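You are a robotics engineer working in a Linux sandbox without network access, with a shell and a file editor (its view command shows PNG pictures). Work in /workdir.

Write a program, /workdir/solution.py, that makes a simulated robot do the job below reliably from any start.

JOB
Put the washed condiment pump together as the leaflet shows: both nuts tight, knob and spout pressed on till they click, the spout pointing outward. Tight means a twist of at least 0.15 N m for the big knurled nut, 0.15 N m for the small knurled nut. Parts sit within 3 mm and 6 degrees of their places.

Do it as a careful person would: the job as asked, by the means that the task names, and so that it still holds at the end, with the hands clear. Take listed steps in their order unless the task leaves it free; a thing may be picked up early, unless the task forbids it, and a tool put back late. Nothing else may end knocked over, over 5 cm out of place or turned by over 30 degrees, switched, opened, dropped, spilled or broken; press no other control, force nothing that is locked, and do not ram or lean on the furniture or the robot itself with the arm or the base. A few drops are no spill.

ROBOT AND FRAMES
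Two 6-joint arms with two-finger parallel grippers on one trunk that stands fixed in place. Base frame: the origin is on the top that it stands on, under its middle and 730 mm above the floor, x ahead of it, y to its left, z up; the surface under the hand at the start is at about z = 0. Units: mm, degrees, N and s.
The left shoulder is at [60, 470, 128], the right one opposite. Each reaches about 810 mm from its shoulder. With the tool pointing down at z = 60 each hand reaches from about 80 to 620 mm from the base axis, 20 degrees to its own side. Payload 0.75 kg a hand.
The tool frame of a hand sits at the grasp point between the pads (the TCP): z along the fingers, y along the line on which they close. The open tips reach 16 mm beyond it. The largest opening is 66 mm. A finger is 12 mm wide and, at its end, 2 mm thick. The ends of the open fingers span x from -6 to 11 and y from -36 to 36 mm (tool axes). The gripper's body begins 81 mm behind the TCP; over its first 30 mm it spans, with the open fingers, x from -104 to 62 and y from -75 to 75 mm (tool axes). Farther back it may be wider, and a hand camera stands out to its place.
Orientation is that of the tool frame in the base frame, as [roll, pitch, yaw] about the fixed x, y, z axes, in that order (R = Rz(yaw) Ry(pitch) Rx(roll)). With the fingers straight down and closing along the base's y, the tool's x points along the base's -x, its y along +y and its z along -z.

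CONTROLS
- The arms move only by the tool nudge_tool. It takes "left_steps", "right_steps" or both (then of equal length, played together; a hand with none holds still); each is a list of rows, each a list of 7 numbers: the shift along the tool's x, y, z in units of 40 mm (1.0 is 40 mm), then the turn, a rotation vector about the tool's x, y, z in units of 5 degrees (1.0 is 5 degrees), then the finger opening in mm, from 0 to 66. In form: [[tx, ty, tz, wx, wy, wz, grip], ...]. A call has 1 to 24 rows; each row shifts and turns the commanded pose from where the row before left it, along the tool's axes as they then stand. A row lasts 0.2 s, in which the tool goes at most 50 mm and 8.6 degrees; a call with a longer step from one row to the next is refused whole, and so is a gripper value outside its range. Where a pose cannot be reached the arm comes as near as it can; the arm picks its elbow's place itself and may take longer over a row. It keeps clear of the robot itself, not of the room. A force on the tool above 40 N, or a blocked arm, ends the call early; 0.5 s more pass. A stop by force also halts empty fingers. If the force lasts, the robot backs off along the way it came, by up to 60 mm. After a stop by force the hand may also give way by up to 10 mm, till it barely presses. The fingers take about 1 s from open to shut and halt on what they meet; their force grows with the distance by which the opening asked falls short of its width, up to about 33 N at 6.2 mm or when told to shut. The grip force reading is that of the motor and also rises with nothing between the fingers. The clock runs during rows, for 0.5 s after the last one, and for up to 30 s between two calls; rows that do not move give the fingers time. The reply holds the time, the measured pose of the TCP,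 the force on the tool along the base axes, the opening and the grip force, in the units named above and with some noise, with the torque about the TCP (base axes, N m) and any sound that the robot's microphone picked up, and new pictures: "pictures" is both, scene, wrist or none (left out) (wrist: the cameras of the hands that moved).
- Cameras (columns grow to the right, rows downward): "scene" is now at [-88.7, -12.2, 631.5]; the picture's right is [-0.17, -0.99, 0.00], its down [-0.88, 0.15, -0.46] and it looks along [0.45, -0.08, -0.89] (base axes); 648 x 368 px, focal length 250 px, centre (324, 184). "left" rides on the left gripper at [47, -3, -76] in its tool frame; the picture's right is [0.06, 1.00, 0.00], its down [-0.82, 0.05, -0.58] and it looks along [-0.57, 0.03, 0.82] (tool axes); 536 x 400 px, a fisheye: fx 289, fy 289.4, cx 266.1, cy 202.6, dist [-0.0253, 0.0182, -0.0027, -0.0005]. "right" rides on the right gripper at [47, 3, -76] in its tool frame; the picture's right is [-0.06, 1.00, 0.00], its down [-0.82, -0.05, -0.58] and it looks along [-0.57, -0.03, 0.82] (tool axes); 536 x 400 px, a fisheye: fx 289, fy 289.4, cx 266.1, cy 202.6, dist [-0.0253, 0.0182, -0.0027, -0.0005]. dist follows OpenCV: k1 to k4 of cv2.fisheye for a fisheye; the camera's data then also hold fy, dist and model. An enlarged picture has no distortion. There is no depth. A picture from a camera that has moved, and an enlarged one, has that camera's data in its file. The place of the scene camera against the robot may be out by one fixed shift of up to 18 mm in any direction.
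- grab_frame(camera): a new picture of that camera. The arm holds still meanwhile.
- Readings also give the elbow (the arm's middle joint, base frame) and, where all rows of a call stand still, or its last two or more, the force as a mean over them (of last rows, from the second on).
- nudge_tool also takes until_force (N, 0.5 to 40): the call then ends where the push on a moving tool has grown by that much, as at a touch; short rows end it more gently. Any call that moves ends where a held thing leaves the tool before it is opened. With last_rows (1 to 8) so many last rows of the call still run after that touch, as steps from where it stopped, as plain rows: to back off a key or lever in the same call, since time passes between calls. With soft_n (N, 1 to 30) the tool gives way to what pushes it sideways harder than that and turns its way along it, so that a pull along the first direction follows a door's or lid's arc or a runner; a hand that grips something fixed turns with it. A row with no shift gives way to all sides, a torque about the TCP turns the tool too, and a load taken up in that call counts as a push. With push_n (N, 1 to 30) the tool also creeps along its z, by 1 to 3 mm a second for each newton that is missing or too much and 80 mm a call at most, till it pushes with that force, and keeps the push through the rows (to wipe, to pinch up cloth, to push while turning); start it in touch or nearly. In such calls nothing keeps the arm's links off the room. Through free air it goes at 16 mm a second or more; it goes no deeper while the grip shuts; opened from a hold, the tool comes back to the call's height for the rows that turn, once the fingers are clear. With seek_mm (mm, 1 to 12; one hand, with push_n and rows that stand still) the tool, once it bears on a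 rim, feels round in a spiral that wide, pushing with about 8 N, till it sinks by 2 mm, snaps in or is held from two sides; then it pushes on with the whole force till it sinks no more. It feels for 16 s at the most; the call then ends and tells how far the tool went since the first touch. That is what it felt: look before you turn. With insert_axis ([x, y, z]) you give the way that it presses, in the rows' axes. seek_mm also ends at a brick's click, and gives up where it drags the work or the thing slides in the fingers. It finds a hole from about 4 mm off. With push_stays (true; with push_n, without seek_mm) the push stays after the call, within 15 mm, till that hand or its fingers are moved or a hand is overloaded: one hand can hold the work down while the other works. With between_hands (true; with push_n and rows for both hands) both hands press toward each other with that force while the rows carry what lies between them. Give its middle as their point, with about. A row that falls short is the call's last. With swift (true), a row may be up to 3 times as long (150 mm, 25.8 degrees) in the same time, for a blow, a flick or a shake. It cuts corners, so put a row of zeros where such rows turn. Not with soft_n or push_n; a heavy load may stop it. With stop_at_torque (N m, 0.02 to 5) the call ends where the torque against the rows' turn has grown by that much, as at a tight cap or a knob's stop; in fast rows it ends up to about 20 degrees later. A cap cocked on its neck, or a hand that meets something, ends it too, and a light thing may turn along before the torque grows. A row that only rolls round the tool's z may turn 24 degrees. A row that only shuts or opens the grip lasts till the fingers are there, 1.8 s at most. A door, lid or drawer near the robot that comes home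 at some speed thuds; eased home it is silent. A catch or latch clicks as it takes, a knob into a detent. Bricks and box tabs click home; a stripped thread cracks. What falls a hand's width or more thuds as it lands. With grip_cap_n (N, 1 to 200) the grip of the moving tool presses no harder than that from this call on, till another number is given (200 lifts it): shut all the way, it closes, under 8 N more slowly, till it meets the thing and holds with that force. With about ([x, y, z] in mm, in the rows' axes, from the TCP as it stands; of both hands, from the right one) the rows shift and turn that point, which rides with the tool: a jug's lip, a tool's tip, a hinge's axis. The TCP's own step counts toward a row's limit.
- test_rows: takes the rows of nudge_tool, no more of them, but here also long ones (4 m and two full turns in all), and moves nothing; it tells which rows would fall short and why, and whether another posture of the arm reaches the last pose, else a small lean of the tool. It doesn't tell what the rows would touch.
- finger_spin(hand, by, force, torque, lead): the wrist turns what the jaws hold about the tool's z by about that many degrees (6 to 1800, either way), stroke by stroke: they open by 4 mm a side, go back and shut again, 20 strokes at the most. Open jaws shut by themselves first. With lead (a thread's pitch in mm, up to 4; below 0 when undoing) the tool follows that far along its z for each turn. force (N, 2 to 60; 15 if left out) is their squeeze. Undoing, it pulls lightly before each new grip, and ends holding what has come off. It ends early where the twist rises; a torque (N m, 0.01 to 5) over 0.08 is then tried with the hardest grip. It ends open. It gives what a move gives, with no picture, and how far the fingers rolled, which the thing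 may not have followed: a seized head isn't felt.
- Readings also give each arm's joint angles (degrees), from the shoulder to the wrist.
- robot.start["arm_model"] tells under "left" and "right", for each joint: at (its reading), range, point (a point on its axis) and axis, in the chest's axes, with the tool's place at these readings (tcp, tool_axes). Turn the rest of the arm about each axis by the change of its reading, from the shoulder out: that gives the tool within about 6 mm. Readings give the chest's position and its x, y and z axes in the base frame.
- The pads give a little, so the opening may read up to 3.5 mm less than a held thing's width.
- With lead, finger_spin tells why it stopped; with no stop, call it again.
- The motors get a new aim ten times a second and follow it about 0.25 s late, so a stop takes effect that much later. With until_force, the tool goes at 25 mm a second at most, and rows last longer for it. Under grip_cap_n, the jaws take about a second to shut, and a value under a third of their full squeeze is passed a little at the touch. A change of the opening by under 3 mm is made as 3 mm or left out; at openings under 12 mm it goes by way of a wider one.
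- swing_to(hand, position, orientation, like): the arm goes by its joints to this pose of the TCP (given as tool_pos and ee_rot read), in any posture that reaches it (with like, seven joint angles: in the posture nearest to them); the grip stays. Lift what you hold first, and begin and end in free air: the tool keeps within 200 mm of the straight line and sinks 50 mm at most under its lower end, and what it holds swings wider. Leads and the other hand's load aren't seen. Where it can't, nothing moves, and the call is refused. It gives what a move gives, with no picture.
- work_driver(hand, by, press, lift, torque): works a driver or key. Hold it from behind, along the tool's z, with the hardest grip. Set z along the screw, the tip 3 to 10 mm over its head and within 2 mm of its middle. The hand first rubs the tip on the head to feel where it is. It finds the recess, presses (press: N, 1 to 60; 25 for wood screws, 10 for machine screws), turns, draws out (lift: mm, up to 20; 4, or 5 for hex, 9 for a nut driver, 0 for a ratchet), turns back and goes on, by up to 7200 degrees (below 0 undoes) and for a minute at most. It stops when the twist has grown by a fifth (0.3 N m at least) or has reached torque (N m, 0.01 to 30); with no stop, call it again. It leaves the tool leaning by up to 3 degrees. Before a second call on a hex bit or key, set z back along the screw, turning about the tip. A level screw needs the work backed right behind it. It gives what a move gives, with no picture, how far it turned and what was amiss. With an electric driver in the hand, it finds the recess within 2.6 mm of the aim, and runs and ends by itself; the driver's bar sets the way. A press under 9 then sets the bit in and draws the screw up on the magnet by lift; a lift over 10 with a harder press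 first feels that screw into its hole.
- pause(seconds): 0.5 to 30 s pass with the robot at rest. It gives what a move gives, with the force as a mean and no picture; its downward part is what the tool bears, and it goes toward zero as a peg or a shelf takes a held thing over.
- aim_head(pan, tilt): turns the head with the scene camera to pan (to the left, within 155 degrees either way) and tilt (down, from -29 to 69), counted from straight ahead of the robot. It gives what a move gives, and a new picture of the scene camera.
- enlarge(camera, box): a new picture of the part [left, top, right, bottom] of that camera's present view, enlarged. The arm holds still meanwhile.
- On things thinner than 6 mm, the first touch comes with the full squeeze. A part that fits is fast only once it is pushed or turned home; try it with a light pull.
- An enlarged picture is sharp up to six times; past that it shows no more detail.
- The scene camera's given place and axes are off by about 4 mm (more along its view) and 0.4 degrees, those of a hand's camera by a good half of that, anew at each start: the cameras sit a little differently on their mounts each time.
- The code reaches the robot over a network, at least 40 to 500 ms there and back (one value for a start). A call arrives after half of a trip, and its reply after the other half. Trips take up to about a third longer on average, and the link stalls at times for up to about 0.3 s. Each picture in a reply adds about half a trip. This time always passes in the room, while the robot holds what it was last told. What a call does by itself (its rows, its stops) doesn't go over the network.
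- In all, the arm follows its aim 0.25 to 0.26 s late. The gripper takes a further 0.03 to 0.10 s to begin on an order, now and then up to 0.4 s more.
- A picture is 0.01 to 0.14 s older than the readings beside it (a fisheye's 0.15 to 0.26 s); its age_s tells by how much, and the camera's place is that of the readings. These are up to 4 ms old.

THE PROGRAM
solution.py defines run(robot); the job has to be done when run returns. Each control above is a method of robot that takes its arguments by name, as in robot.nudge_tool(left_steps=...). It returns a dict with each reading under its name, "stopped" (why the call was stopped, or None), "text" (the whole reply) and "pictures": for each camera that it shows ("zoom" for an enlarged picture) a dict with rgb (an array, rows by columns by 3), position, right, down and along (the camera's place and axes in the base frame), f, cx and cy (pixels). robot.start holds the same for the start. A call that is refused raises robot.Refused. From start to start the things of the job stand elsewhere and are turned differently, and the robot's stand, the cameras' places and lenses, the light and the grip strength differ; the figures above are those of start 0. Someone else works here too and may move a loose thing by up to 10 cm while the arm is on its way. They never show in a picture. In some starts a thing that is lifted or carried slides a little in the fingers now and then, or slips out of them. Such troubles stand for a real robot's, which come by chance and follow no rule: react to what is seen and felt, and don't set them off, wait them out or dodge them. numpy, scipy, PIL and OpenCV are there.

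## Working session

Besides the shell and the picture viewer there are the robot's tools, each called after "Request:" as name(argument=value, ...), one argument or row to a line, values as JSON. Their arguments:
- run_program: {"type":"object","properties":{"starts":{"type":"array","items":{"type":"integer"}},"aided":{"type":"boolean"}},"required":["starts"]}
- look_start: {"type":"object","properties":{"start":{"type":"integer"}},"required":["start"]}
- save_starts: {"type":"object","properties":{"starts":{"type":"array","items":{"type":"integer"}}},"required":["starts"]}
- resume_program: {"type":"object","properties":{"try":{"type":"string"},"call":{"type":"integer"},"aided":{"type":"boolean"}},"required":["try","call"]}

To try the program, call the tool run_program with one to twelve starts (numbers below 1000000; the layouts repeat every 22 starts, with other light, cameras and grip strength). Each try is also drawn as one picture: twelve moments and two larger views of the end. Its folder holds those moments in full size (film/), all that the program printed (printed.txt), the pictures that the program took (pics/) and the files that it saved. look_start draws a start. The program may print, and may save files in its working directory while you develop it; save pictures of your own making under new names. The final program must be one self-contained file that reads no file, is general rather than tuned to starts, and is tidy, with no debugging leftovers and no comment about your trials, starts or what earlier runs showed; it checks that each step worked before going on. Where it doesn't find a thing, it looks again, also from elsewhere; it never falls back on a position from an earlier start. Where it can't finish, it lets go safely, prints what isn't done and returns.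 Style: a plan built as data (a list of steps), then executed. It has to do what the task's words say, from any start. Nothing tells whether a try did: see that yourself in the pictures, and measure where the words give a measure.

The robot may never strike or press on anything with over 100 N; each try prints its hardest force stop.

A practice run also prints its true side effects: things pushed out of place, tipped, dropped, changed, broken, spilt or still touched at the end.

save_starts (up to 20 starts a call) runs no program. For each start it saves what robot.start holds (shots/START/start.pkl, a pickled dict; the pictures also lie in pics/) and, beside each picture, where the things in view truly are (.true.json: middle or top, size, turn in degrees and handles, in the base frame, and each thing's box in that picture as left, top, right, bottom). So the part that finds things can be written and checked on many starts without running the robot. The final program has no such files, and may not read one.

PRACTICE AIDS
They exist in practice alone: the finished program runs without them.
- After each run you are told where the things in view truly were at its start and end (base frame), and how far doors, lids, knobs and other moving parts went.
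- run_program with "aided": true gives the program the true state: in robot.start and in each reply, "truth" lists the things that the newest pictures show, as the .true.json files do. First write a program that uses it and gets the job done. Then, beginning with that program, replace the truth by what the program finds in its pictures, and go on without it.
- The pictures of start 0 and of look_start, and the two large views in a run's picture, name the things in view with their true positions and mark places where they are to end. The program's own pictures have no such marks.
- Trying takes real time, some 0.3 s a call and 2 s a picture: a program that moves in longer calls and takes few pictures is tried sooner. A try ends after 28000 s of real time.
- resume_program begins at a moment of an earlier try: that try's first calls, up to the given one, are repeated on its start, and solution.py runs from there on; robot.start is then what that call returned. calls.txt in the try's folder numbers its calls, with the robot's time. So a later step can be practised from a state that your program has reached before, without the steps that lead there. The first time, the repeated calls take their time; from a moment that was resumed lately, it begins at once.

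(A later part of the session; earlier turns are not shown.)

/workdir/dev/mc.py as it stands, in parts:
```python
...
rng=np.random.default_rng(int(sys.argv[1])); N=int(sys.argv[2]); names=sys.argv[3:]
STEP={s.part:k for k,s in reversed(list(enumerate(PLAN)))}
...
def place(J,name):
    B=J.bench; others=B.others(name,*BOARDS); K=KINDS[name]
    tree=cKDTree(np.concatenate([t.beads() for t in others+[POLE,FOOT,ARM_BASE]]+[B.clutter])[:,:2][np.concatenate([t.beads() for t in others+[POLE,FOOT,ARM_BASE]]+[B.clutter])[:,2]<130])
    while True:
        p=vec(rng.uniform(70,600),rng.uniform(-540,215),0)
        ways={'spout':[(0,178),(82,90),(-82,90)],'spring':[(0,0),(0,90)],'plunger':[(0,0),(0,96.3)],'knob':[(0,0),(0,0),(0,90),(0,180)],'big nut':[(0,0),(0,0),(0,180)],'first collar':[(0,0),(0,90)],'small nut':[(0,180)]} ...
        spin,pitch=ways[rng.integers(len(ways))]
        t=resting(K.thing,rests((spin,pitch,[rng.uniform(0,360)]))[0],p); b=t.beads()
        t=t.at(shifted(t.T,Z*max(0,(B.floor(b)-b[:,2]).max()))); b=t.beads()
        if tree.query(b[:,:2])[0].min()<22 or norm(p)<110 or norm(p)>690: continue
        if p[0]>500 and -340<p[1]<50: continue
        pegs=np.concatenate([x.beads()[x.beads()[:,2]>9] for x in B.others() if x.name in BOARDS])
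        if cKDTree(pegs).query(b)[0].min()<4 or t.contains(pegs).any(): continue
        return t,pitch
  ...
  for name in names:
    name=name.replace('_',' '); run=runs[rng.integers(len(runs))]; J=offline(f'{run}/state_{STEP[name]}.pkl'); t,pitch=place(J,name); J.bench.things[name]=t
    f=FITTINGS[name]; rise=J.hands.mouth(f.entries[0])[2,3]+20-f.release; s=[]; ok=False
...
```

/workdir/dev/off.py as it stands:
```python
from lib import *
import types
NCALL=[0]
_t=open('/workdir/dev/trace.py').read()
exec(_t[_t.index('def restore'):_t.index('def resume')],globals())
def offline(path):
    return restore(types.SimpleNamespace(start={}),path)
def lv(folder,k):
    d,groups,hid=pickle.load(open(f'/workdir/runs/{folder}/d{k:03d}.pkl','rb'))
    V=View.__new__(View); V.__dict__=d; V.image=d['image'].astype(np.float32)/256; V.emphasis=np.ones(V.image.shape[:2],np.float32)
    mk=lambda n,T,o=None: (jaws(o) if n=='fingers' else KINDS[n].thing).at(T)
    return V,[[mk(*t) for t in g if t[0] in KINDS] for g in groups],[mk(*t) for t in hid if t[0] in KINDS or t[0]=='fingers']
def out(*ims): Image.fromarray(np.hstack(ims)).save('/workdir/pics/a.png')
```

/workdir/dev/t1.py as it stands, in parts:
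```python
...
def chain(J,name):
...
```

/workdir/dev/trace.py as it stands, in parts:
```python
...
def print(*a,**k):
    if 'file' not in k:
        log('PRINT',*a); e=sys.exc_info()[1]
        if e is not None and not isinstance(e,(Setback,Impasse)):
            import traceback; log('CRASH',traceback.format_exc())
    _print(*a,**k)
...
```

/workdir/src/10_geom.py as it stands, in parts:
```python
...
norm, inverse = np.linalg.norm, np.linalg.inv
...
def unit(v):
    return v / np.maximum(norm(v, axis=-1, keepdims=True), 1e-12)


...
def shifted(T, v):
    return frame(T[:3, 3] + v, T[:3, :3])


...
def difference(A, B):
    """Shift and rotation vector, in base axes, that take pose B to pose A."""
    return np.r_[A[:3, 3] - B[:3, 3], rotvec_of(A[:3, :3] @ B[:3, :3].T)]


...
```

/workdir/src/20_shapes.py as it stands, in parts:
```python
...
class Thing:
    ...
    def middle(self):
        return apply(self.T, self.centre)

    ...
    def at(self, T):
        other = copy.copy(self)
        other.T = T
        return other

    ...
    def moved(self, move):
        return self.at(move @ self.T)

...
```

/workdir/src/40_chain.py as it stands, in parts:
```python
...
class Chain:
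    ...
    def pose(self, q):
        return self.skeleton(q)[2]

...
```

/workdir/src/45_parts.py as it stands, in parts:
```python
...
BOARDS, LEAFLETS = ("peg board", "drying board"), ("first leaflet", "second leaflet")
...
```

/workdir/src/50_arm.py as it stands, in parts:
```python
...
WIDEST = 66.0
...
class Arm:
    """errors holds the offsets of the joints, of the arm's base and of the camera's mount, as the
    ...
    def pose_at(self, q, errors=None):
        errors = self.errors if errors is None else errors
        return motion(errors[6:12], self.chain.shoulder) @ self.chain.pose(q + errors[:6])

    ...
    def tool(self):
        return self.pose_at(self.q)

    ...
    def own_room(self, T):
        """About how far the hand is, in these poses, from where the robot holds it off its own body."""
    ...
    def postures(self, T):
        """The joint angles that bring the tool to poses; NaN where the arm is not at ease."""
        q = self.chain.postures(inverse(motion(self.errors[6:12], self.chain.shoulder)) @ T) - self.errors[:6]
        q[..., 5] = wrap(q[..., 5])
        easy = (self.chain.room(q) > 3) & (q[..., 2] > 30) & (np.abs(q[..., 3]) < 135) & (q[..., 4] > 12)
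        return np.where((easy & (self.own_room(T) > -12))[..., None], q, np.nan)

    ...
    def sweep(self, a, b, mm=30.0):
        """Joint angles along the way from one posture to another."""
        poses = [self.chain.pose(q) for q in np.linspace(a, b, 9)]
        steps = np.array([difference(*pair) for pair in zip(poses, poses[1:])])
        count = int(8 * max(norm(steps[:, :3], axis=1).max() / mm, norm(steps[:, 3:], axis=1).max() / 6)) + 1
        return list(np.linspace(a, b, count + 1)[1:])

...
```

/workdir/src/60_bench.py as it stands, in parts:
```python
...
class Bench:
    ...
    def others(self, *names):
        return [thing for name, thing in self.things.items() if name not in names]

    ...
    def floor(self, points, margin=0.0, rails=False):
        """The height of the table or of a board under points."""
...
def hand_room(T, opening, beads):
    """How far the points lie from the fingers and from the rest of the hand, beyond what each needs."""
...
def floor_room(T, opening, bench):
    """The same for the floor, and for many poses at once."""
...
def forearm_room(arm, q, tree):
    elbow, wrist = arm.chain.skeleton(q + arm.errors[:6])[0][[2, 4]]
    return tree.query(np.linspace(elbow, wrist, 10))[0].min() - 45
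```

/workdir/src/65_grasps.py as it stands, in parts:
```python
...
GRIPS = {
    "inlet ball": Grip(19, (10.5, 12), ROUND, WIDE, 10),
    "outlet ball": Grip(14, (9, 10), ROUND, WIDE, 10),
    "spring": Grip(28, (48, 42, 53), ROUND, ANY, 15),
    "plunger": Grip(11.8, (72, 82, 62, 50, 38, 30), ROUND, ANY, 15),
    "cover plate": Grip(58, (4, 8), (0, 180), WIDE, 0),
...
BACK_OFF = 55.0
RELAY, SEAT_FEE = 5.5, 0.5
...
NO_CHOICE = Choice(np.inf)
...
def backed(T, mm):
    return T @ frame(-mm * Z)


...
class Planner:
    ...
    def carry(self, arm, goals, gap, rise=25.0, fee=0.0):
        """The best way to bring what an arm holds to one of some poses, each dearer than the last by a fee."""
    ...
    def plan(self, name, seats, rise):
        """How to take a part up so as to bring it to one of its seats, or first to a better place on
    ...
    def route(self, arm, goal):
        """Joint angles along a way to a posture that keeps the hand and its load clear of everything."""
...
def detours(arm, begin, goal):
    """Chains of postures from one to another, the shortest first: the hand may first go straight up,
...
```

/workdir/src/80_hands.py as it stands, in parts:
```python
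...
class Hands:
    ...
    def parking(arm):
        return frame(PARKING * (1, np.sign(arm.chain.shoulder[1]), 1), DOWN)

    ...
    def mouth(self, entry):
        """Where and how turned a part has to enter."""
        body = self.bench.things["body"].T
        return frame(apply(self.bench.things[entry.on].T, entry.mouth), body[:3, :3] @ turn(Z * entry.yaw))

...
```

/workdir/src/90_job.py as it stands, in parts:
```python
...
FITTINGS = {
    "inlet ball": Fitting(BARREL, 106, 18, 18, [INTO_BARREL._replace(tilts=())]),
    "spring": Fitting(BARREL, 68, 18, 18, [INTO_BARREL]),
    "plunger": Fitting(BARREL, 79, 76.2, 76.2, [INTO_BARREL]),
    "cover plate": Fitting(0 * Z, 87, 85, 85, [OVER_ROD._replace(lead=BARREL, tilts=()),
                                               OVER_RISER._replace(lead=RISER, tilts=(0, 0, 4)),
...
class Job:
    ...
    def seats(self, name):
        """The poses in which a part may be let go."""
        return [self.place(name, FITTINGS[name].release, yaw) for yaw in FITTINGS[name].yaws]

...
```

Request:
run_program(
  starts=[2223,2228,2231,2200,2204,2205,2208,2211,2212,2215],
)

```text
start 2223: the program ran to its end; ended at 968 s after 556 calls; force stops 0; side effects: none; picture: runs/073_start2223/film.png
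truly, at the start (base frame, mm): pump body middle [254.0, -155.0, 64.0], turned -93.0 degrees; inlet ball middle [49.0, -101.0, 10.0], turned -164.0 degrees; spring middle [258.0, -260.0, 29.0], turned -168.0 degrees; plunger middle [202.0, -26.0, 57.0], turned -40.0 degrees; cover plate middle [390.0, -392.0, 24.0], turned -91.0 degrees; portion collar middle [389.0, -261.0, 8.0], turned -141.0 degrees; portion collar middle [328.0, -221.0, 8.0], turned 82.0 degrees; big knurled nut middle [215.0, -498.0, 16.0], turned 178.0 degrees; small knurled nut middle [125.0, -242.0, 7.0], turned 138.0 degrees; plunger knob middle [361.0, -165.0, 13.0], turned -177.0 degrees; pump spout middle [460.0, 120.0, 17.0], turned 157.0 degrees; dispenser lid middle [389.0, 540.0, 18.0], turned -90.0 degrees; leaflet middle [558.0, 540.0, 133.0], turned -90.0 degrees; divider middle [284.0, 379.0, 36.0], turned -90.0 degrees; drying board middle [316.0, -391.0, 10.0], turned -91.0 degrees; divider middle [284.0, 346.0, 36.0], turned -90.0 degrees
truly, at the end (base frame, mm): pump body middle [252.0, -158.0, 64.0], turned -95.0 degrees; cover plate middle [252.0, -158.0, 89.0], turned -95.0 degrees; portion collar middle [255.0, -125.0, 121.0], turned -56.0 degrees; portion collar middle [255.0, -125.0, 136.0], turned 16.0 degrees; big knurled nut middle [255.0, -125.0, 103.0], turned -5.0 degrees; small knurled nut middle [249.0, -195.0, 100.0], turned 31.0 degrees; plunger knob middle [255.0, -125.0, 177.0], turned -47.0 degrees; pump spout middle [247.0, -221.0, 135.0], turned -95.0 degrees; divider middle [284.0, 379.0, 36.0], turned -90.0 degrees; divider middle [284.0, 346.0, 36.0], turned -90.0 degrees; dispenser lid middle [389.0, 540.0, 18.0], turned -90.0 degrees; label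 dispenser middle [254.0, 540.0, 35.0], turned -90.0 degrees; drying board middle [316.0, -391.0, 10.0], turned -91.0 degrees; divider middle [284.0, 313.0, 36.0], turned -90.0 degrees; leaflet middle [558.0, 540.0, 133.0], turned -90.0 degrees; divider middle [284.0, 280.0, 36.0], turned -90.0 degrees
put the small nut on the riser: the small nut is not where it was
put the spout on the riser: there is no clear way for the arm
The pump is put together.

start 2228: the program ran to its end; ended at 1099 s after 554 calls; force stops 0; side effects: none; picture: runs/073_start2228/film.png
truly, at the start (base frame, mm): pump body middle [297.0, -144.0, 64.0], turned -32.0 degrees; inlet ball middle [476.0, 141.0, 10.0], turned 178.0 degrees; outlet ball middle [176.0, 45.0, 7.0], turned 77.0 degrees; spring middle [413.0, 199.0, 29.0], turned 106.0 degrees; plunger middle [264.0, 141.0, 49.0], turned -150.0 degrees; cover plate middle [438.0, -405.0, 24.0], turned -92.0 degrees; portion collar middle [312.0, -261.0, 8.0], turned -109.0 degrees; portion collar middle [224.0, -257.0, 8.0], turned 37.0 degrees; big knurled nut middle [124.0, -161.0, 11.0], turned -44.0 degrees; small knurled nut middle [461.0, -161.0, 7.0], turned 41.0 degrees; plunger knob middle [473.0, -243.0, 13.0], turned -2.0 degrees; pump spout middle [156.0, -35.0, 17.0], turned -74.0 degrees; peg board middle [344.0, 35.0, 16.0], turned -90.0 degrees; divider middle [334.0, 215.0, 36.0], turned -90.0 degrees; drying board middle [364.0, -403.0, 10.0], turned -92.0 degrees; divider middle [334.0, 248.0, 36.0], turned -90.0 degrees
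truly, at the end (base frame, mm): pump body middle [293.0, -148.0, 64.0], turned -34.0 degrees; plunger middle [266.0, -130.0, 125.0], turned -171.0 degrees; cover plate middle [293.0, -149.0, 89.0], turned -34.0 degrees; portion collar middle [267.0, -130.0, 136.0], turned -156.0 degrees; portion collar middle [266.0, -130.0, 121.0], turned -86.0 degrees; big knurled nut middle [266.0, -130.0, 103.0], turned 42.0 degrees; small knurled nut middle [324.0, -169.0, 100.0], turned -55.0 degrees; plunger knob middle [266.0, -130.0, 177.0], turned 24.0 degrees; pump spout middle [347.0, -184.0, 135.0], turned -33.0 degrees; divider middle [334.0, 380.0, 36.0], turned -90.0 degrees; label dispenser middle [304.0, 540.0, 35.0], turned -90.0 degrees; divider middle [334.0, 347.0, 36.0], turned -90.0 degrees; drying board middle [364.0, -403.0, 10.0], turned -92.0 degrees; divider middle [334.0, 314.0, 36.0], turned -90.0 degrees; dispenser lid middle [439.0, 540.0, 18.0], turned -90.0 degrees; divider middle [334.0, 281.0, 36.0], turned -90.0 degrees
The pump is put together.

start 2231: the program ran to its end; ended at 998 s after 546 calls; force stops 0; side effects: none; picture: runs/073_start2231/film.png
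truly, at the start (base frame, mm): pump body middle [408.0, -108.0, 64.0], turned 176.0 degrees; inlet ball middle [292.0, -211.0, 10.0], turned 157.0 degrees; spring middle [169.0, 21.0, 29.0], turned 173.0 degrees; plunger middle [475.0, 202.0, 11.0], turned -10.0 degrees; cover plate middle [436.0, -371.0, 24.0], turned -84.0 degrees; portion collar middle [442.0, -476.0, 12.0], turned 56.0 degrees; portion collar middle [346.0, -276.0, 12.0], turned 120.0 degrees; big knurled nut middle [219.0, -162.0, 11.0], turned -56.0 degrees; small knurled nut middle [264.0, -350.0, 15.0], turned 101.0 degrees; plunger knob middle [183.0, -316.0, 13.0], turned -152.0 degrees; pump spout middle [439.0, 4.0, 18.0], turned 157.0 degrees; divider middle [334.0, 379.0, 36.0], turned -90.0 degrees; dispenser lid middle [439.0, 540.0, 18.0], turned -90.0 degrees; divider middle [334.0, 346.0, 36.0], turned -90.0 degrees; drying board middle [362.0, -378.0, 10.0], turned -84.0 degrees; label dispenser middle [304.0, 540.0, 35.0], turned -90.0 degrees
truly, at the end (base frame, mm): pump body middle [407.0, -108.0, 64.0], turned 176.0 degrees; cover plate middle [407.0, -109.0, 89.0], turned 176.0 degrees; portion collar middle [440.0, -111.0, 136.0], turned -168.0 degrees; portion collar middle [440.0, -111.0, 121.0], turned 70.0 degrees; big knurled nut middle [440.0, -111.0, 103.0], turned 165.0 degrees; small knurled nut middle [370.0, -106.0, 100.0], turned 160.0 degrees; plunger knob middle [440.0, -111.0, 177.0], turned -51.0 degrees; pump spout middle [343.0, -103.0, 135.0], turned 175.0 degrees; divider middle [334.0, 379.0, 36.0], turned -90.0 degrees; label dispenser middle [304.0, 540.0, 35.0], turned -90.0 degrees; divider middle [334.0, 346.0, 36.0], turned -90.0 degrees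; dispenser lid middle [439.0, 540.0, 18.0], turned -90.0 degrees; divider middle [334.0, 313.0, 36.0], turned -90.0 degrees; drying board middle [362.0, -378.0, 10.0], turned -84.0 degrees; divider middle [334.0, 280.0, 36.0], turned -90.0 degrees; purple napkin middle [235.0, -642.0, 23.0], its own corners [[262.0, -601.0, 5.0], [317.0, -693.0, 6.0], [168.0, -674.0, 5.0], [195.0, -590.0, 53.0]], 17% lying open
put the plunger into the barrel: the plunger has shifted in the fingers
The pump is put together.

start 2200: the program ran to its end; ended at 1046 s after 505 calls; force stops 0; side effects: none; picture: runs/073_start2200/film.png
truly, at the start (base frame, mm): pump body middle [364.0, -208.0, 64.0], turned -5.0 degrees; inlet ball middle [406.0, -9.0, 18.0], turned 36.0 degrees; outlet ball middle [464.0, -43.0, 7.0], turned -135.0 degrees; spring middle [428.0, 75.0, 37.0], turned -17.0 degrees; plunger middle [116.0, 1.0, 49.0], turned -24.0 degrees; cover plate middle [451.0, -407.0, 24.0], turned -91.0 degrees; portion collar middle [267.0, -455.0, 16.0], turned 30.0 degrees; portion collar middle [467.0, -265.0, 8.0], turned 19.0 degrees; big knurled nut middle [231.0, -126.0, 11.0], turned -151.0 degrees; small knurled nut middle [331.0, -313.0, 15.0], turned -177.0 degrees; plunger knob middle [213.0, -224.0, 13.0], turned 66.0 degrees; pump spout middle [511.0, 121.0, 17.0], turned 95.0 degrees; divider middle [334.0, 380.0, 36.0], turned -90.0 degrees; dispenser lid middle [439.0, 540.0, 18.0], turned -90.0 degrees; divider middle [334.0, 347.0, 36.0], turned -90.0 degrees; drying board middle [377.0, -406.0, 10.0], turned -91.0 degrees
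truly, at the end (base frame, mm): pump body middle [363.0, -208.0, 64.0], turned -5.0 degrees; plunger middle [330.0, -205.0, 125.0], turned -71.0 degrees; cover plate middle [363.0, -209.0, 89.0], turned -5.0 degrees; portion collar middle [330.0, -205.0, 121.0], turned 117.0 degrees; portion collar middle [330.0, -205.0, 136.0], turned -33.0 degrees; big knurled nut middle [330.0, -205.0, 103.0], turned -63.0 degrees; small knurled nut middle [400.0, -211.0, 100.0], turned -58.0 degrees; plunger knob middle [330.0, -205.0, 177.0], turned 151.0 degrees; pump spout middle [427.0, -213.0, 135.0], turned -5.0 degrees; divider middle [334.0, 380.0, 36.0], turned -90.0 degrees; label dispenser middle [304.0, 540.0, 35.0], turned -90.0 degrees; divider middle [334.0, 347.0, 36.0], turned -90.0 degrees; drying board middle [377.0, -406.0, 10.0], turned -91.0 degrees; divider middle [334.0, 314.0, 36.0], turned -90.0 degrees; dispenser lid middle [439.0, 540.0, 18.0], turned -90.0 degrees; divider middle [334.0, 281.0, 36.0], turned -90.0 degrees
The pump is put together.

start 2204: the program ran to its end; ended at 1200 s after 553 calls; force stops 0; side effects: sp knob is still touched; picture: runs/073_start2204/film.png
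truly, at the start (base frame, mm): pump body middle [175.0, -127.0, 64.0], turned 92.0 degrees; inlet ball middle [548.0, 92.0, 10.0], turned -87.0 degrees; outlet ball middle [430.0, -122.0, 7.0], turned 79.0 degrees; spring middle [345.0, -98.0, 29.0], turned 129.0 degrees; plunger middle [420.0, 201.0, 49.0], turned 132.0 degrees; cover plate middle [373.0, -399.0, 24.0], turned -88.0 degrees; portion collar middle [396.0, -165.0, 8.0], turned -86.0 degrees; portion collar middle [313.0, -296.0, 12.0], turned -165.0 degrees; big knurled nut middle [235.0, -250.0, 11.0], turned -33.0 degrees; small knurled nut middle [341.0, -168.0, 7.0], turned -162.0 degrees; plunger knob middle [545.0, -449.0, 13.0], turned 64.0 degrees; pump spout middle [401.0, 33.0, 19.0], turned 87.0 degrees; peg board middle [344.0, 35.0, 16.0], turned -90.0 degrees; divider middle [334.0, 214.0, 36.0], turned -90.0 degrees; divider middle [334.0, 247.0, 36.0], turned -90.0 degrees; drying board middle [299.0, -401.0, 10.0], turned -88.0 degrees
truly, at the end (base frame, mm): pump body middle [173.0, -134.0, 64.0], turned 92.0 degrees; plunger middle [174.0, -167.0, 125.0], turned 179.0 degrees; cover plate middle [173.0, -134.0, 89.0], turned 91.0 degrees; portion collar middle [174.0, -167.0, 121.0], turned 23.0 degrees; portion collar middle [173.0, -167.0, 136.0], turned 134.0 degrees; big knurled nut middle [174.0, -167.0, 103.0], turned -147.0 degrees; small knurled nut middle [172.0, -97.0, 100.0], turned -143.0 degrees; plunger knob middle [323.0, -480.0, 275.0], turned -71.0 degrees; pump spout middle [171.0, -70.0, 135.0], turned 92.0 degrees; divider middle [334.0, 379.0, 36.0], turned -90.0 degrees; label dispenser middle [304.0, 540.0, 35.0], turned -90.0 degrees; divider middle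 [334.0, 346.0, 36.0], turned -90.0 degrees; drying board middle [299.0, -401.0, 10.0], turned -88.0 degrees; divider middle [334.0, 313.0, 36.0], turned -90.0 degrees; dispenser lid middle [439.0, 540.0, 18.0], turned -90.0 degrees; divider middle [334.0, 280.0, 36.0], turned -90.0 degrees
put the knob on the rod: there is no clear way for the arm
put the knob on the rod: there is no clear way for the arm
put the knob on the rod: there is no clear way for the arm
put the knob on the rod: there is no clear way for the arm
put the knob on the rod: there is no clear way for the arm
put the knob on the rod: there is no clear way for the arm
put the knob on the rod: there is no clear way for the arm
put the knob on the rod: there is no clear way for the arm
put the knob on the rod: there is no clear way for the arm
put the knob on the rod: there is no clear way for the arm
Gave up: 10 tries have failed. Not done: put the knob on the rod; press the knob on; take the hands away

start 2205: the program ran to its end; ended at 851 s after 499 calls; force stops 0; side effects: none; picture: runs/073_start2205/film.png
truly, at the start (base frame, mm): pump body middle [360.0, -182.0, 64.0], turned 160.0 degrees; inlet ball middle [291.0, 115.0, 18.0], turned -104.0 degrees; outlet ball middle [161.0, 51.0, 7.0], turned 84.0 degrees; spring middle [307.0, -82.0, 29.0], turned -144.0 degrees; plunger middle [170.0, -130.0, 49.0], turned 74.0 degrees; cover plate middle [417.0, -376.0, 24.0], turned -88.0 degrees; portion collar middle [175.0, -343.0, 8.0], turned 110.0 degrees; portion collar middle [190.0, -394.0, 8.0], turned -81.0 degrees; big knurled nut middle [211.0, -457.0, 15.0], turned -48.0 degrees; small knurled nut middle [183.0, -195.0, 7.0], turned -49.0 degrees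; plunger knob middle [347.0, -499.0, 13.0], turned -154.0 degrees; pump spout middle [288.0, -1.0, 19.0], turned -116.0 degrees; divider middle [334.0, 379.0, 36.0], turned -90.0 degrees; dispenser lid middle [439.0, 540.0, 18.0], turned -90.0 degrees; divider middle [334.0, 346.0, 36.0], turned -90.0 degrees; label dispenser middle [304.0, 540.0, 35.0], turned -90.0 degrees
truly, at the end (base frame, mm): pump body middle [357.0, -186.0, 64.0], turned 161.0 degrees; inlet ball middle [388.0, -197.0, 28.0], turned -155.0 degrees; plunger middle [388.0, -196.0, 125.0], turned 40.0 degrees; cover plate middle [356.0, -186.0, 89.0], turned 161.0 degrees; portion collar middle [388.0, -196.0, 121.0], turned 167.0 degrees; portion collar middle [388.0, -196.0, 136.0], turned 64.0 degrees; big knurled nut middle [388.0, -196.0, 103.0], turned 116.0 degrees; small knurled nut middle [322.0, -174.0, 100.0], turned -92.0 degrees; plunger knob middle [388.0, -196.0, 177.0], turned -8.0 degrees; pump spout middle [296.0, -165.0, 135.0], turned 161.0 degrees; divider middle [334.0, 379.0, 36.0], turned -90.0 degrees; label dispenser middle [304.0, 540.0, 35.0], turned -90.0 degrees; divider middle [334.0, 346.0, 36.0], turned -90.0 degrees; divider middle [334.0, 313.0, 36.0], turned -90.0 degrees; dispenser lid middle [439.0, 540.0, 18.0], turned -90.0 degrees; drying board middle [343.0, -378.0, 10.0], turned -88.0 degrees
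put the second collar on the rod: the hand would come too near the robot's body
The pump is put together.

start 2208: the program ran to its end; ended at 779 s after 456 calls; force stops 0; side effects: none; picture: runs/073_start2208/film.png
truly, at the start (base frame, mm): pump body middle [431.0, -139.0, 64.0], turned -96.0 degrees; inlet ball middle [314.0, 163.0, 10.0], turned 21.0 degrees; outlet ball middle [170.0, -34.0, 7.0], turned 37.0 degrees; spring middle [199.0, 100.0, 29.0], turned 68.0 degrees; plunger middle [391.0, 147.0, 49.0], turned 82.0 degrees; cover plate middle [419.0, -362.0, 24.0], turned -86.0 degrees; portion collar middle [277.0, -162.0, 8.0], turned 16.0 degrees; portion collar middle [270.0, -297.0, 16.0], turned -13.0 degrees; big knurled nut middle [171.0, -361.0, 11.0], turned 150.0 degrees; small knurled nut middle [331.0, -171.0, 7.0], turned -34.0 degrees; plunger knob middle [203.0, -158.0, 13.0], turned 127.0 degrees; pump spout middle [298.0, -94.0, 11.0], turned 55.0 degrees; peg board middle [344.0, 35.0, 16.0], turned -90.0 degrees; drying board middle [345.0, -368.0, 10.0], turned -86.0 degrees; divider middle [334.0, 215.0, 36.0], turned -90.0 degrees; divider middle [334.0, 248.0, 36.0], turned -90.0 degrees
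truly, at the end (base frame, mm): pump body middle [427.0, -143.0, 64.0], turned -95.0 degrees; inlet ball middle [431.0, -110.0, 28.0], turned 46.0 degrees; outlet ball middle [424.0, -180.0, 124.0], turned -133.0 degrees; spring middle [430.0, -109.0, 47.0], turned 46.0 degrees; plunger middle [430.0, -110.0, 125.0], turned 151.0 degrees; cover plate middle [427.0, -142.0, 89.0], turned -95.0 degrees; portion collar middle [430.0, -110.0, 121.0], turned -111.0 degrees; portion collar middle [430.0, -110.0, 136.0], turned -125.0 degrees; big knurled nut middle [430.0, -110.0, 103.0], turned -4.0 degrees; small knurled nut middle [424.0, -179.0, 100.0], turned -37.0 degrees; plunger knob middle [430.0, -110.0, 177.0], turned -13.0 degrees; pump spout middle [421.0, -206.0, 135.0], turned -96.0 degrees; divider middle [334.0, 380.0, 36.0], turned -90.0 degrees; label dispenser middle [304.0, 540.0, 35.0], turned -90.0 degrees; divider middle [334.0, 347.0, 36.0], turned -90.0 degrees; dispenser lid middle [439.0, 540.0, 18.0], turned -90.0 degrees
The pump is put together.

start 2211: the program ran to its end; ended at 1054 s after 506 calls; force stops 0; side effects: none; picture: runs/073_start2211/film.png
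truly, at the start (base frame, mm): pump body middle [342.0, -180.0, 64.0], turned -90.0 degrees; inlet ball middle [195.0, 153.0, 10.0], turned 111.0 degrees; outlet ball middle [192.0, -150.0, 7.0], turned 159.0 degrees; spring middle [73.0, 82.0, 29.0], turned -140.0 degrees; plunger middle [165.0, -11.0, 49.0], turned 91.0 degrees; cover plate middle [418.0, -385.0, 24.0], turned -90.0 degrees; portion collar middle [437.0, -115.0, 8.0], turned -61.0 degrees; portion collar middle [477.0, -179.0, 8.0], turned 47.0 degrees; big knurled nut middle [281.0, -311.0, 19.0], turned 63.0 degrees; small knurled nut middle [185.0, -205.0, 7.0], turned 44.0 degrees; plunger knob middle [418.0, -503.0, 13.0], turned -142.0 degrees; pump spout middle [239.0, -158.0, 17.0], turned -81.0 degrees; divider middle [334.0, 380.0, 36.0], turned -90.0 degrees; dispenser lid middle [439.0, 540.0, 18.0], turned -90.0 degrees; divider middle [334.0, 347.0, 36.0], turned -90.0 degrees; drying board middle [344.0, -385.0, 10.0], turned -90.0 degrees
truly, at the end (base frame, mm): pump body middle [339.0, -182.0, 64.0], turned -91.0 degrees; inlet ball middle [340.0, -150.0, 28.0], turned 80.0 degrees; plunger middle [340.0, -149.0, 125.0], turned -174.0 degrees; cover plate middle [339.0, -182.0, 89.0], turned -91.0 degrees; portion collar middle [340.0, -149.0, 121.0], turned 148.0 degrees; portion collar middle [340.0, -149.0, 136.0], turned -58.0 degrees; big knurled nut middle [340.0, -149.0, 103.0], turned -57.0 degrees; small knurled nut middle [339.0, -219.0, 100.0], turned 30.0 degrees; plunger knob middle [340.0, -149.0, 177.0], turned 37.0 degrees; pump spout middle [338.0, -246.0, 135.0], turned -92.0 degrees; divider middle [334.0, 380.0, 36.0], turned -90.0 degrees; label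 dispenser middle [304.0, 540.0, 35.0], turned -90.0 degrees; divider middle [334.0, 347.0, 36.0], turned -90.0 degrees; divider middle [334.0, 314.0, 36.0], turned -90.0 degrees; dispenser lid middle [439.0, 540.0, 18.0], turned -90.0 degrees; drying board middle [344.0, -385.0, 10.0], turned -90.0 degrees
The pump is put together.

start 2212: the program ran to its end; ended at 1021 s after 547 calls; force stops 0; side effects: none; picture: runs/073_start2212/film.png
truly, at the start (base frame, mm): pump body middle [399.0, -200.0, 64.0], turned 36.0 degrees; inlet ball middle [450.0, 142.0, 10.0], turned -51.0 degrees; outlet ball middle [405.0, 204.0, 7.0], turned 14.0 degrees; spring middle [211.0, -110.0, 14.0], turned 177.0 degrees; plunger middle [215.0, 145.0, 49.0], turned 3.0 degrees; cover plate middle [418.0, -385.0, 24.0], turned -90.0 degrees; portion collar middle [265.0, -245.0, 8.0], turned 146.0 degrees; portion collar middle [268.0, -295.0, 16.0], turned -107.0 degrees; big knurled nut middle [190.0, -167.0, 11.0], turned -161.0 degrees; small knurled nut middle [134.0, -343.0, 7.0], turned 151.0 degrees; plunger knob middle [566.0, -432.0, 13.0], turned 137.0 degrees; pump spout middle [273.0, 59.0, 19.0], turned 10.0 degrees; divider middle [334.0, 380.0, 36.0], turned -90.0 degrees; dispenser lid middle [439.0, 540.0, 18.0], turned -90.0 degrees; divider middle [334.0, 347.0, 36.0], turned -90.0 degrees; label dispenser middle [304.0, 540.0, 35.0], turned -90.0 degrees
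truly, at the end (base frame, mm): pump body middle [398.0, -202.0, 64.0], turned 36.0 degrees; outlet ball middle [427.0, -180.0, 124.0], turned 5.0 degrees; plunger middle [371.0, -221.0, 125.0], turned -36.0 degrees; cover plate middle [398.0, -202.0, 89.0], turned 36.0 degrees; portion collar middle [371.0, -221.0, 121.0], turned 137.0 degrees; portion collar middle [371.0, -221.0, 136.0], turned 21.0 degrees; big knurled nut middle [371.0, -221.0, 103.0], turned 39.0 degrees; small knurled nut middle [427.0, -180.0, 100.0], turned -19.0 degrees; plunger knob middle [371.0, -221.0, 177.0], turned 69.0 degrees; pump spout middle [449.0, -164.0, 135.0], turned 37.0 degrees; divider middle [334.0, 380.0, 36.0], turned -90.0 degrees; label dispenser middle [304.0, 540.0, 35.0], turned -90.0 degrees; divider middle [334.0, 347.0, 36.0], turned -90.0 degrees; drying board middle [344.0, -385.0, 10.0], turned -90.0 degrees; divider middle [334.0, 314.0, 36.0], turned -90.0 degrees; dispenser lid middle [439.0, 540.0, 18.0], turned -90.0 degrees
The pump is put together.

start 2215: the program ran to its end; ended at 923 s after 442 calls; force stops 0; side effects: none; picture: runs/073_start2215/film.png
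truly, at the start (base frame, mm): pump body middle [277.0, -132.0, 64.0], turned 168.0 degrees; inlet ball middle [142.0, -170.0, 10.0], turned 83.0 degrees; outlet ball middle [311.0, 152.0, 7.0], turned -145.0 degrees; spring middle [451.0, -148.0, 29.0], turned 171.0 degrees; plunger middle [444.0, -237.0, 49.0], turned -130.0 degrees; cover plate middle [428.0, -395.0, 24.0], turned -88.0 degrees; portion collar middle [389.0, -114.0, 8.0], turned 68.0 degrees; portion collar middle [306.0, -345.0, 16.0], turned 67.0 degrees; big knurled nut middle [166.0, -275.0, 11.0], turned 145.0 degrees; small knurled nut middle [321.0, -224.0, 7.0], turned 105.0 degrees; plunger knob middle [246.0, -237.0, 13.0], turned -93.0 degrees; pump spout middle [373.0, 45.0, 19.0], turned 122.0 degrees; peg board middle [320.0, 29.0, 16.0], turned -92.0 degrees; drying board middle [354.0, -398.0, 10.0], turned -88.0 degrees; divider middle [334.0, 214.0, 36.0], turned -90.0 degrees; divider middle [334.0, 247.0, 36.0], turned -90.0 degrees
truly, at the end (base frame, mm): pump body middle [277.0, -134.0, 64.0], turned 167.0 degrees; inlet ball middle [309.0, -141.0, 28.0], turned 100.0 degrees; outlet ball middle [241.0, -125.0, 124.0], turned -138.0 degrees; plunger middle [309.0, -141.0, 125.0], turned -114.0 degrees; cover plate middle [277.0, -134.0, 89.0], turned 166.0 degrees; portion collar middle [309.0, -141.0, 136.0], turned -35.0 degrees; portion collar middle [309.0, -142.0, 121.0], turned 82.0 degrees; big knurled nut middle [309.0, -141.0, 103.0], turned -124.0 degrees; small knurled nut middle [241.0, -125.0, 100.0], turned 65.0 degrees; plunger knob middle [309.0, -141.0, 177.0], turned -62.0 degrees; pump spout middle [215.0, -119.0, 135.0], turned 166.0 degrees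; divider middle [334.0, 379.0, 36.0], turned -90.0 degrees; label dispenser middle [304.0, 540.0, 35.0], turned -90.0 degrees; divider middle [334.0, 346.0, 36.0], turned -90.0 degrees; divider middle [334.0, 313.0, 36.0], turned -90.0 degrees; dispenser lid middle [439.0, 540.0, 18.0], turned -90.0 degrees
The pump is put together.
```

```bash
cd /workdir; awk '/STEP 15/,0' runs/073_start2204/log.txt | grep -v "TEXT\|inch miss" | cut -c1-230 | head -60; ls runs/073_start2204/state_r*
```

```text
[517 1749s] STEP 15 put the knob on the rod robot 1101 s cpu 193 MB 335
[517 1752s] PLAN knob direct right cost 1.7 open 53 tilt 10.0 [  -2.   36.   75.   10.   74. -140.] [ 71. -14. 112.   1.  70.   9.] [ 547. -451.   13.] [ 174. -166.  165.]
[519 1768s] go right [  -3.   34.   68.   10.   83. -140.] miss [-1.04 -0.05 -4.62  0.16  0.38  0.22] lag [ 0.02 -0.61 -0.66  0.01  0.1   0.16]
[520 1769s]   cal 0.66 593 [ 0.82 -0.27  0.2   0.05  0.01 -0.1 ] 
[521 1770s]   close_look knob 0.77 [-1.18  0.37 -0.11 -0.12  0.04 -0.  ] d183_close_look_knob.jpg
[522 1772s]     glide miss [ 0.49 -0.92 -3.26 -0.06  0.37 -0.01] F [ 4.1 -0.4 -0.7]
[523 1773s]   cal 0.61 504 [-0.14 -0.41  0.58 -0.   -0.13 -0.19] 
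[524 1775s]   close_look knob 0.75 [-0.22  0.13 -0.03  0.03  0.11 -0.01] d184_close_look_knob.jpg
[525 1776s]     glide miss [-0.32  0.23 -1.06  0.02  0.01 -0.03] F [-5.4  0.5 -1.4]
[526 1777s]     grip 0 35.5 33.1
[527 1779s]     glide miss [ 0.21 -0.23 -4.08 -0.1   0.28  0.03] F [ 6.8 -0.7 -1.2]
[528 1780s]   see_load knob 0.76 [ 0.07 -0.62 -0.11 -0.68 -0.48  0.02] d185_see_load_knob.jpg
[528 1782s] SETBACK in move there is no clear way for the arm
[528 1782s] PRINT put the knob on the rod: there is no clear way for the arm
[529 1785s]     grip 27.0 26.5 0.0
[529 1785s] WITHDRAWN left None
[531 1787s]     glide miss [ 0.3  -0.52  0.42 -0.12  0.1  -0.  ] F [-3.2 -0.6 -1.5]
[531 1787s] WITHDRAWN right knob
[531 1789s] SETBACK in move there is no clear way for the arm
[531 1789s] PRINT put the knob on the rod: there is no clear way for the arm
[532 1791s]     grip 27.0 26.5 0.1
[532 1791s] WITHDRAWN left None
[533 1792s] WITHDRAWN right knob
[533 1795s] SETBACK in move there is no clear way for the arm
[533 1795s] PRINT put the knob on the rod: there is no clear way for the arm
[534 1798s]     grip 27.0 26.5 0.1
[534 1798s] WITHDRAWN left None
[535 1799s] WITHDRAWN right knob
[535 1801s] SETBACK in move there is no clear way for the arm
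[535 1801s] PRINT put the knob on the rod: there is no clear way for the arm
[536 1804s]     grip 27.0 26.5 0.0
[536 1804s] WITHDRAWN left None
[537 1805s] WITHDRAWN right knob
[537 1808s] SETBACK in move there is no clear way for the arm
[537 1808s] PRINT put the knob on the rod: there is no clear way for the arm
[538 1810s]     grip 27.0 26.5 0.1
[538 1810s] WITHDRAWN left None
[539 1811s] WITHDRAWN right knob
[539 1814s] SETBACK in move there is no clear way for the arm
[539 1814s] PRINT put the knob on the rod: there is no clear way for the arm
[540 1816s]     grip 27.0 26.5 0.0
[540 1816s] WITHDRAWN left None
[541 1817s] WITHDRAWN right knob
[541 1820s] SETBACK in move there is no clear way for the arm
[541 1820s] PRINT put the knob on the rod: there is no clear way for the arm
[542 1824s]     grip 27.0 26.5 0.2
[542 1824s] WITHDRAWN left None
[543 1825s] WITHDRAWN right knob
[543 1828s] SETBACK in move there is no clear way for the arm
[543 1828s] PRINT put the knob on the rod: there is no clear way for the arm
[544 1831s]     grip 27.0 26.5 0.0
[544 1831s] WITHDRAWN left None
[545 1832s] WITHDRAWN right knob
[545 1835s] SETBACK in move there is no clear way for the arm
[545 1835s] PRINT put the knob on the rod: there is no clear way for the arm
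[546 1838s]     grip 27.0 26.5 0.0
[546 1838s] WITHDRAWN left None
[547 1839s] WITHDRAWN right knob
[547 1842s] SETBACK in move there is no clear way for the arm
[547 1842s] PRINT put the knob on the rod: there is no clear way for the arm
runs/073_start2204/state_r531.pkl
runs/073_start2204/state_r535.pkl
runs/073_start2204/state_r539.pkl
runs/073_start2204/state_r543.pkl
runs/073_start2204/state_r547.pkl
```

View /workdir/runs/073_start2204/film.png

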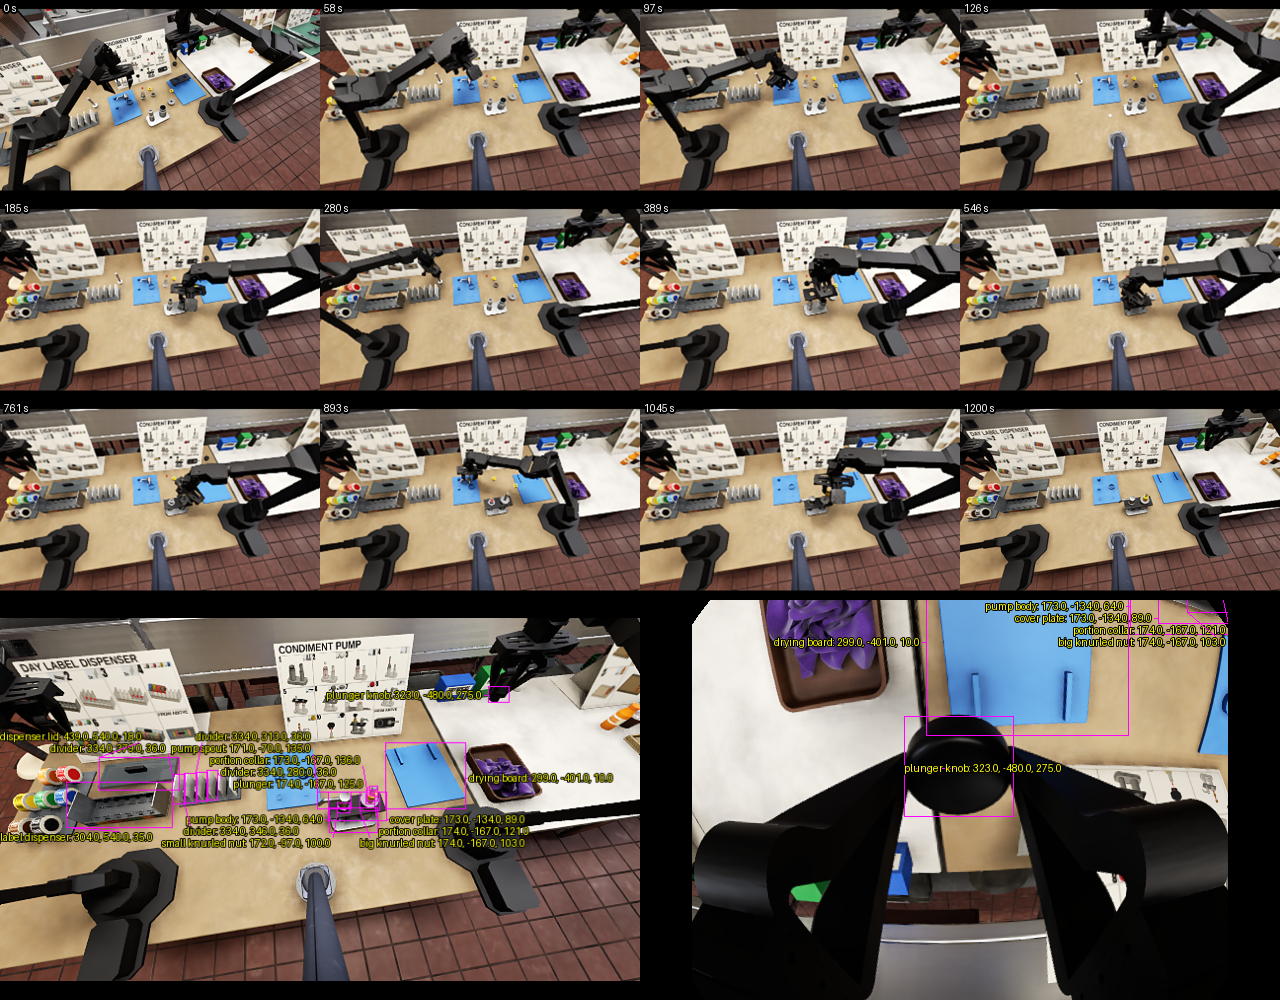

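```bash
cd /workdir/dev; export OMP_NUM_THREADS=1 OPENBLAS_NUM_THREADS=1; cat > t73.py <<'E'
from off import *
J=offline('073_start2204/state_r531.pkl'); A=J.arm; H=J.hands; B=J.bench
Arm.may_follow=lambda s,p: True
print(A.q, [ (t.name,t.middle.round(0)) for t in B.others() if t.name in LEAFLETS], len(B.clutter))
L=H.arms[1]; print(L.q, L.tool[:3,3], norm(difference(L.tool,H.parking(L))[:3]), L.grip)
c=J.planner.carry(A,J.seats('knob'),4,29,SEAT_FEE); T=shifted(c.goal@c.grasp,29*Z); goal=A.postures(T); print(goal)
beads=B.beads(); tree=cKDTree(beads)
def room(arm,q):
    T = arm.pose_at(q)
    rooms = [hand_room(T, round(arm.grip if arm.held is None else arm.width), beads), floor_room(T, round(WIDEST), B), forearm_room(arm, q, tree), arm.own_room(T) + 5]
    if arm.held is not None:
        load = arm.held.moved(T).beads(); rooms += [tree.query(load)[0].min() - 4, (load[:, 2] - B.floor(load)).min()]
    return np.array(rooms)
print(room(A,A.q),room(A,goal))
for cs in list(detours(A,A.q,goal))[::6]:
    qs=[q for leg in zip(cs,cs[1:]) for q in A.sweep(*leg,12.)]; r=np.array([room(A,q) for q in qs]); k=r.min(1).argmin(); print(len(cs),r.min(0),qs[k].round(0))
try: print(len(J.planner.route(A,goal)))
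except Setback as e: print(e)
E
python t73.py
```

```text
[  -1.7    34.29   72.99    9.51   78.31 -139.6 ] [('first leaflet', array([ 566., -175.,  131.])), ('second leaflet', array([593., 544., 131.]))] 1322
[  1.6  -16.17  94.9    0.21 101.13   0.92] [328.79 479.87 293.42] 3.633146058156944 27.0
[ 70.93 -14.15 106.17   0.57  75.84   8.34]
[ 13.31  35.58  60.77 329.36  50.85  23.41] [ 32.47 207.59 208.74 188.67  17.26 195.16]
2 [-18.82  39.99  42.73 188.67  -2.97  27.9 ] [   6.   29.   77.    9.   78. -123.]
4 [ -0.31  43.1   66.35 169.93  15.96  30.93] [  -2.   28.   79.   10.   78. -140.]
4 [ -0.61  45.49  66.33 159.27  17.26  33.31] [  -2.   29.   77.   10.   80. -140.]
5 [ -0.37  46.77  63.46 188.67  17.26  34.59] [  -2.   31.   68.    9.   85. -139.]
5 [ -0.39  46.77  63.46 159.27  17.26  34.59] [  -2.   30.   70.    9.   86. -139.]
5 [ -0.73  46.77  63.46 148.98  17.26  34.59] [  -2.   30.   69.    9.   86. -139.]
4 [ -1.54  47.12  65.15 164.88  17.26  34.93] [  -2.   29.   73.   10.   84. -140.]
5 [ -0.61  46.77  63.46 107.31  17.26  34.59] [  -2.   30.   70.    9.   85. -139.]
5 [ -0.71  46.77  63.46 164.88  17.26  34.59] [  -2.   31.   68.    9.   87. -139.]
5 [ -1.16  46.77  63.46 117.15  17.26  34.59] [  -2.   30.   69.    9.   85. -139.]
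5 [ -1.19  46.77  63.46 123.27  17.26  34.59] [  -2.   30.   69.    9.   85. -139.]
there is no clear way for the arm
```

```bash
cd /workdir/dev; export OMP_NUM_THREADS=1 OPENBLAS_NUM_THREADS=1; cat > mc2.py <<'E'
# makes route cases: (run, name, T of part, arm index, held T or None, grip, begin q, goal q)
import sys; a=sys.argv; sys.argv=[a[0],a[1],'0']
exec(open('/workdir/dev/mc.py').read())
runs=sorted({f.split('/')[-2] for f in glob.glob('/workdir/runs/07[23]_*/state_16.pkl')}|{'073_start2204'})
cases=[]
names=['knob','big nut','spout','plunger','first collar','spring','small nut','outlet ball']
t0=time.time()
while time.time()-t0<float(a[2]):
    name=names[rng.integers(len(names))]; run=runs[rng.integers(len(runs))]; J=offline(f'{run}/state_{STEP[name]}.pkl')
    for _ in range(50):
        t,pitch=place(J,name); p=t.middle
        if p[0]>440 or p[0]<150 or norm((p-J.bench.things['body'].middle)[:2])<120: break
    J.bench.things[name]=t
    f=FITTINGS[name]; rise=J.hands.mouth(f.entries[0])[2,3]+20-f.release
    c,d=J.planner.plan(name,J.seats(name),rise)
    if c is NO_CHOICE: continue
    A=c.arm; i=J.hands.arms.index(A); G=c.thing.T@c.grasp
    poses=[backed(G,mm) for mm in (BACK_OFF,40,30)]; P=next((T for T in poses if np.isfinite(A.postures(T)).all() and A.own_room(T)>0),poses[-1])
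    cases.append((run,name,c.thing.T,i,None,c.opening,A.q,A.postures(P)))
    held=inverse(c.grasp); up=A.postures(shifted(G,25*Z)); goal=c.goal@c.grasp
    if d:
        A.held=c.thing.at(held); J.bench.things.pop(name); Arm.q=property(lambda s: up); Arm.width=c.width
        c2=J.planner.carry(A,J.seats(name),4,rise,SEAT_FEE); Arm.q=Q0 if 'Q0' in globals() else None
        exec(compile(open('/workdir/src/50_arm.py').read(),'a','exec'),globals())
        if c2 is NO_CHOICE: print('NO CARRY',run,name); continue
        goal=c2.goal@c2.grasp; goal=shifted(goal,rise*Z-unit(goal[:3,0]*(1,1,0))*(GRIPS[name].width/2+5))
    else: goal=shifted(goal,25*Z)
    if np.isnan(A.postures(goal)).any(): print('NO REACH',run,name); continue
    cases.append((run,name,c.thing.T,i,held,c.width,up,A.postures(goal)))
pickle.dump(cases,open('/workdir/dev/routes_%s.pkl'%a[1],'wb')); print(len(cases))
E
(python mc2.py 1 500 > /tmp/m1.txt 2>&1 &); python mc2.py 2 500; sleep 30; cat /tmp/m1.txt
```

```text
Traceback (most recent call last):
  File "/workdir/dev/mc2.py", line 15, in <module>
    c,d=J.planner.plan(name,J.seats(name),rise)
        ~~~~~~~~~~~~~~^^^^^^^^^^^^^^^^^^^^^^^^^
  File "/workdir/src/65_grasps.py", line 222, in plan
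    picks = {main: self.picks(main, thing)}
                   ~~~~~~~~~~^^^^^^^^^^^^^
  File "/workdir/src/65_grasps.py", line 149, in picks
    way = np.minimum(np.nan_to_num(np.abs(arm.postures(poses) - arm.q)[..., 3:].sum(-1)) / 30, 1.5)
                                          ~~~~~~~~~~~~~~~~~~~~^~~~~~~
TypeError: unsupported operand type(s) for -: 'float' and 'NoneType'Traceback (most recent call last):
  File "/workdir/dev/mc2.py", line 15, in <module>
    c,d=J.planner.plan(name,J.seats(name),rise)
        ~~~~~~~~~~~~~~^^^^^^^^^^^^^^^^^^^^^^^^^
  File "/workdir/src/65_grasps.py", line 222, in plan
    picks = {main: self.picks(main, thing)}
                   ~~~~~~~~~~^^^^^^^^^^^^^
  File "/workdir/src/65_grasps.py", line 149, in picks
    way = np.minimum(np.nan_to_num(np.abs(arm.postures(poses) - arm.q)[..., 3:].sum(-1)) / 30, 1.5)
                                          ~~~~~~~~~~~~~~~~~~~~^~~~~~~
TypeError: unsupported operand type(s) for -: 'float' and 'NoneType'
```

```bash
cd /workdir/dev; export OMP_NUM_THREADS=1 OPENBLAS_NUM_THREADS=1; cat > fake.py <<'E'
_q,_w=Arm.q,Arm.width
Arm.q=property(lambda s: s.qq if hasattr(s,'qq') else _q.fget(s))
Arm.width=property(lambda s: s.ww if hasattr(s,'ww') else _w.fget(s))
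Arm.may_follow=lambda s,p: s.own_room(np.array([s.chain.pose(q) for q in p])).min()>-12
E
python - <<'E'
s=open('mc2.py').read()
s=s.replace("Arm.q=property(lambda s: up); Arm.width=c.width","A.qq=up; A.ww=c.width").replace("; Arm.q=Q0 if 'Q0' in globals() else None","").replace("        exec(compile(open('/workdir/src/50_arm.py').read(),'a','exec'),globals())\n","").replace("cases=[]","cases=[]; exec(open('fake.py').read())")
open('mc2.py','w').write(s)
E
(python mc2.py 1 520 > /tmp/m1.txt 2>&1 &); python mc2.py 2 520; sleep 25; cat /tmp/m1.txt
```

```text
120
128
```

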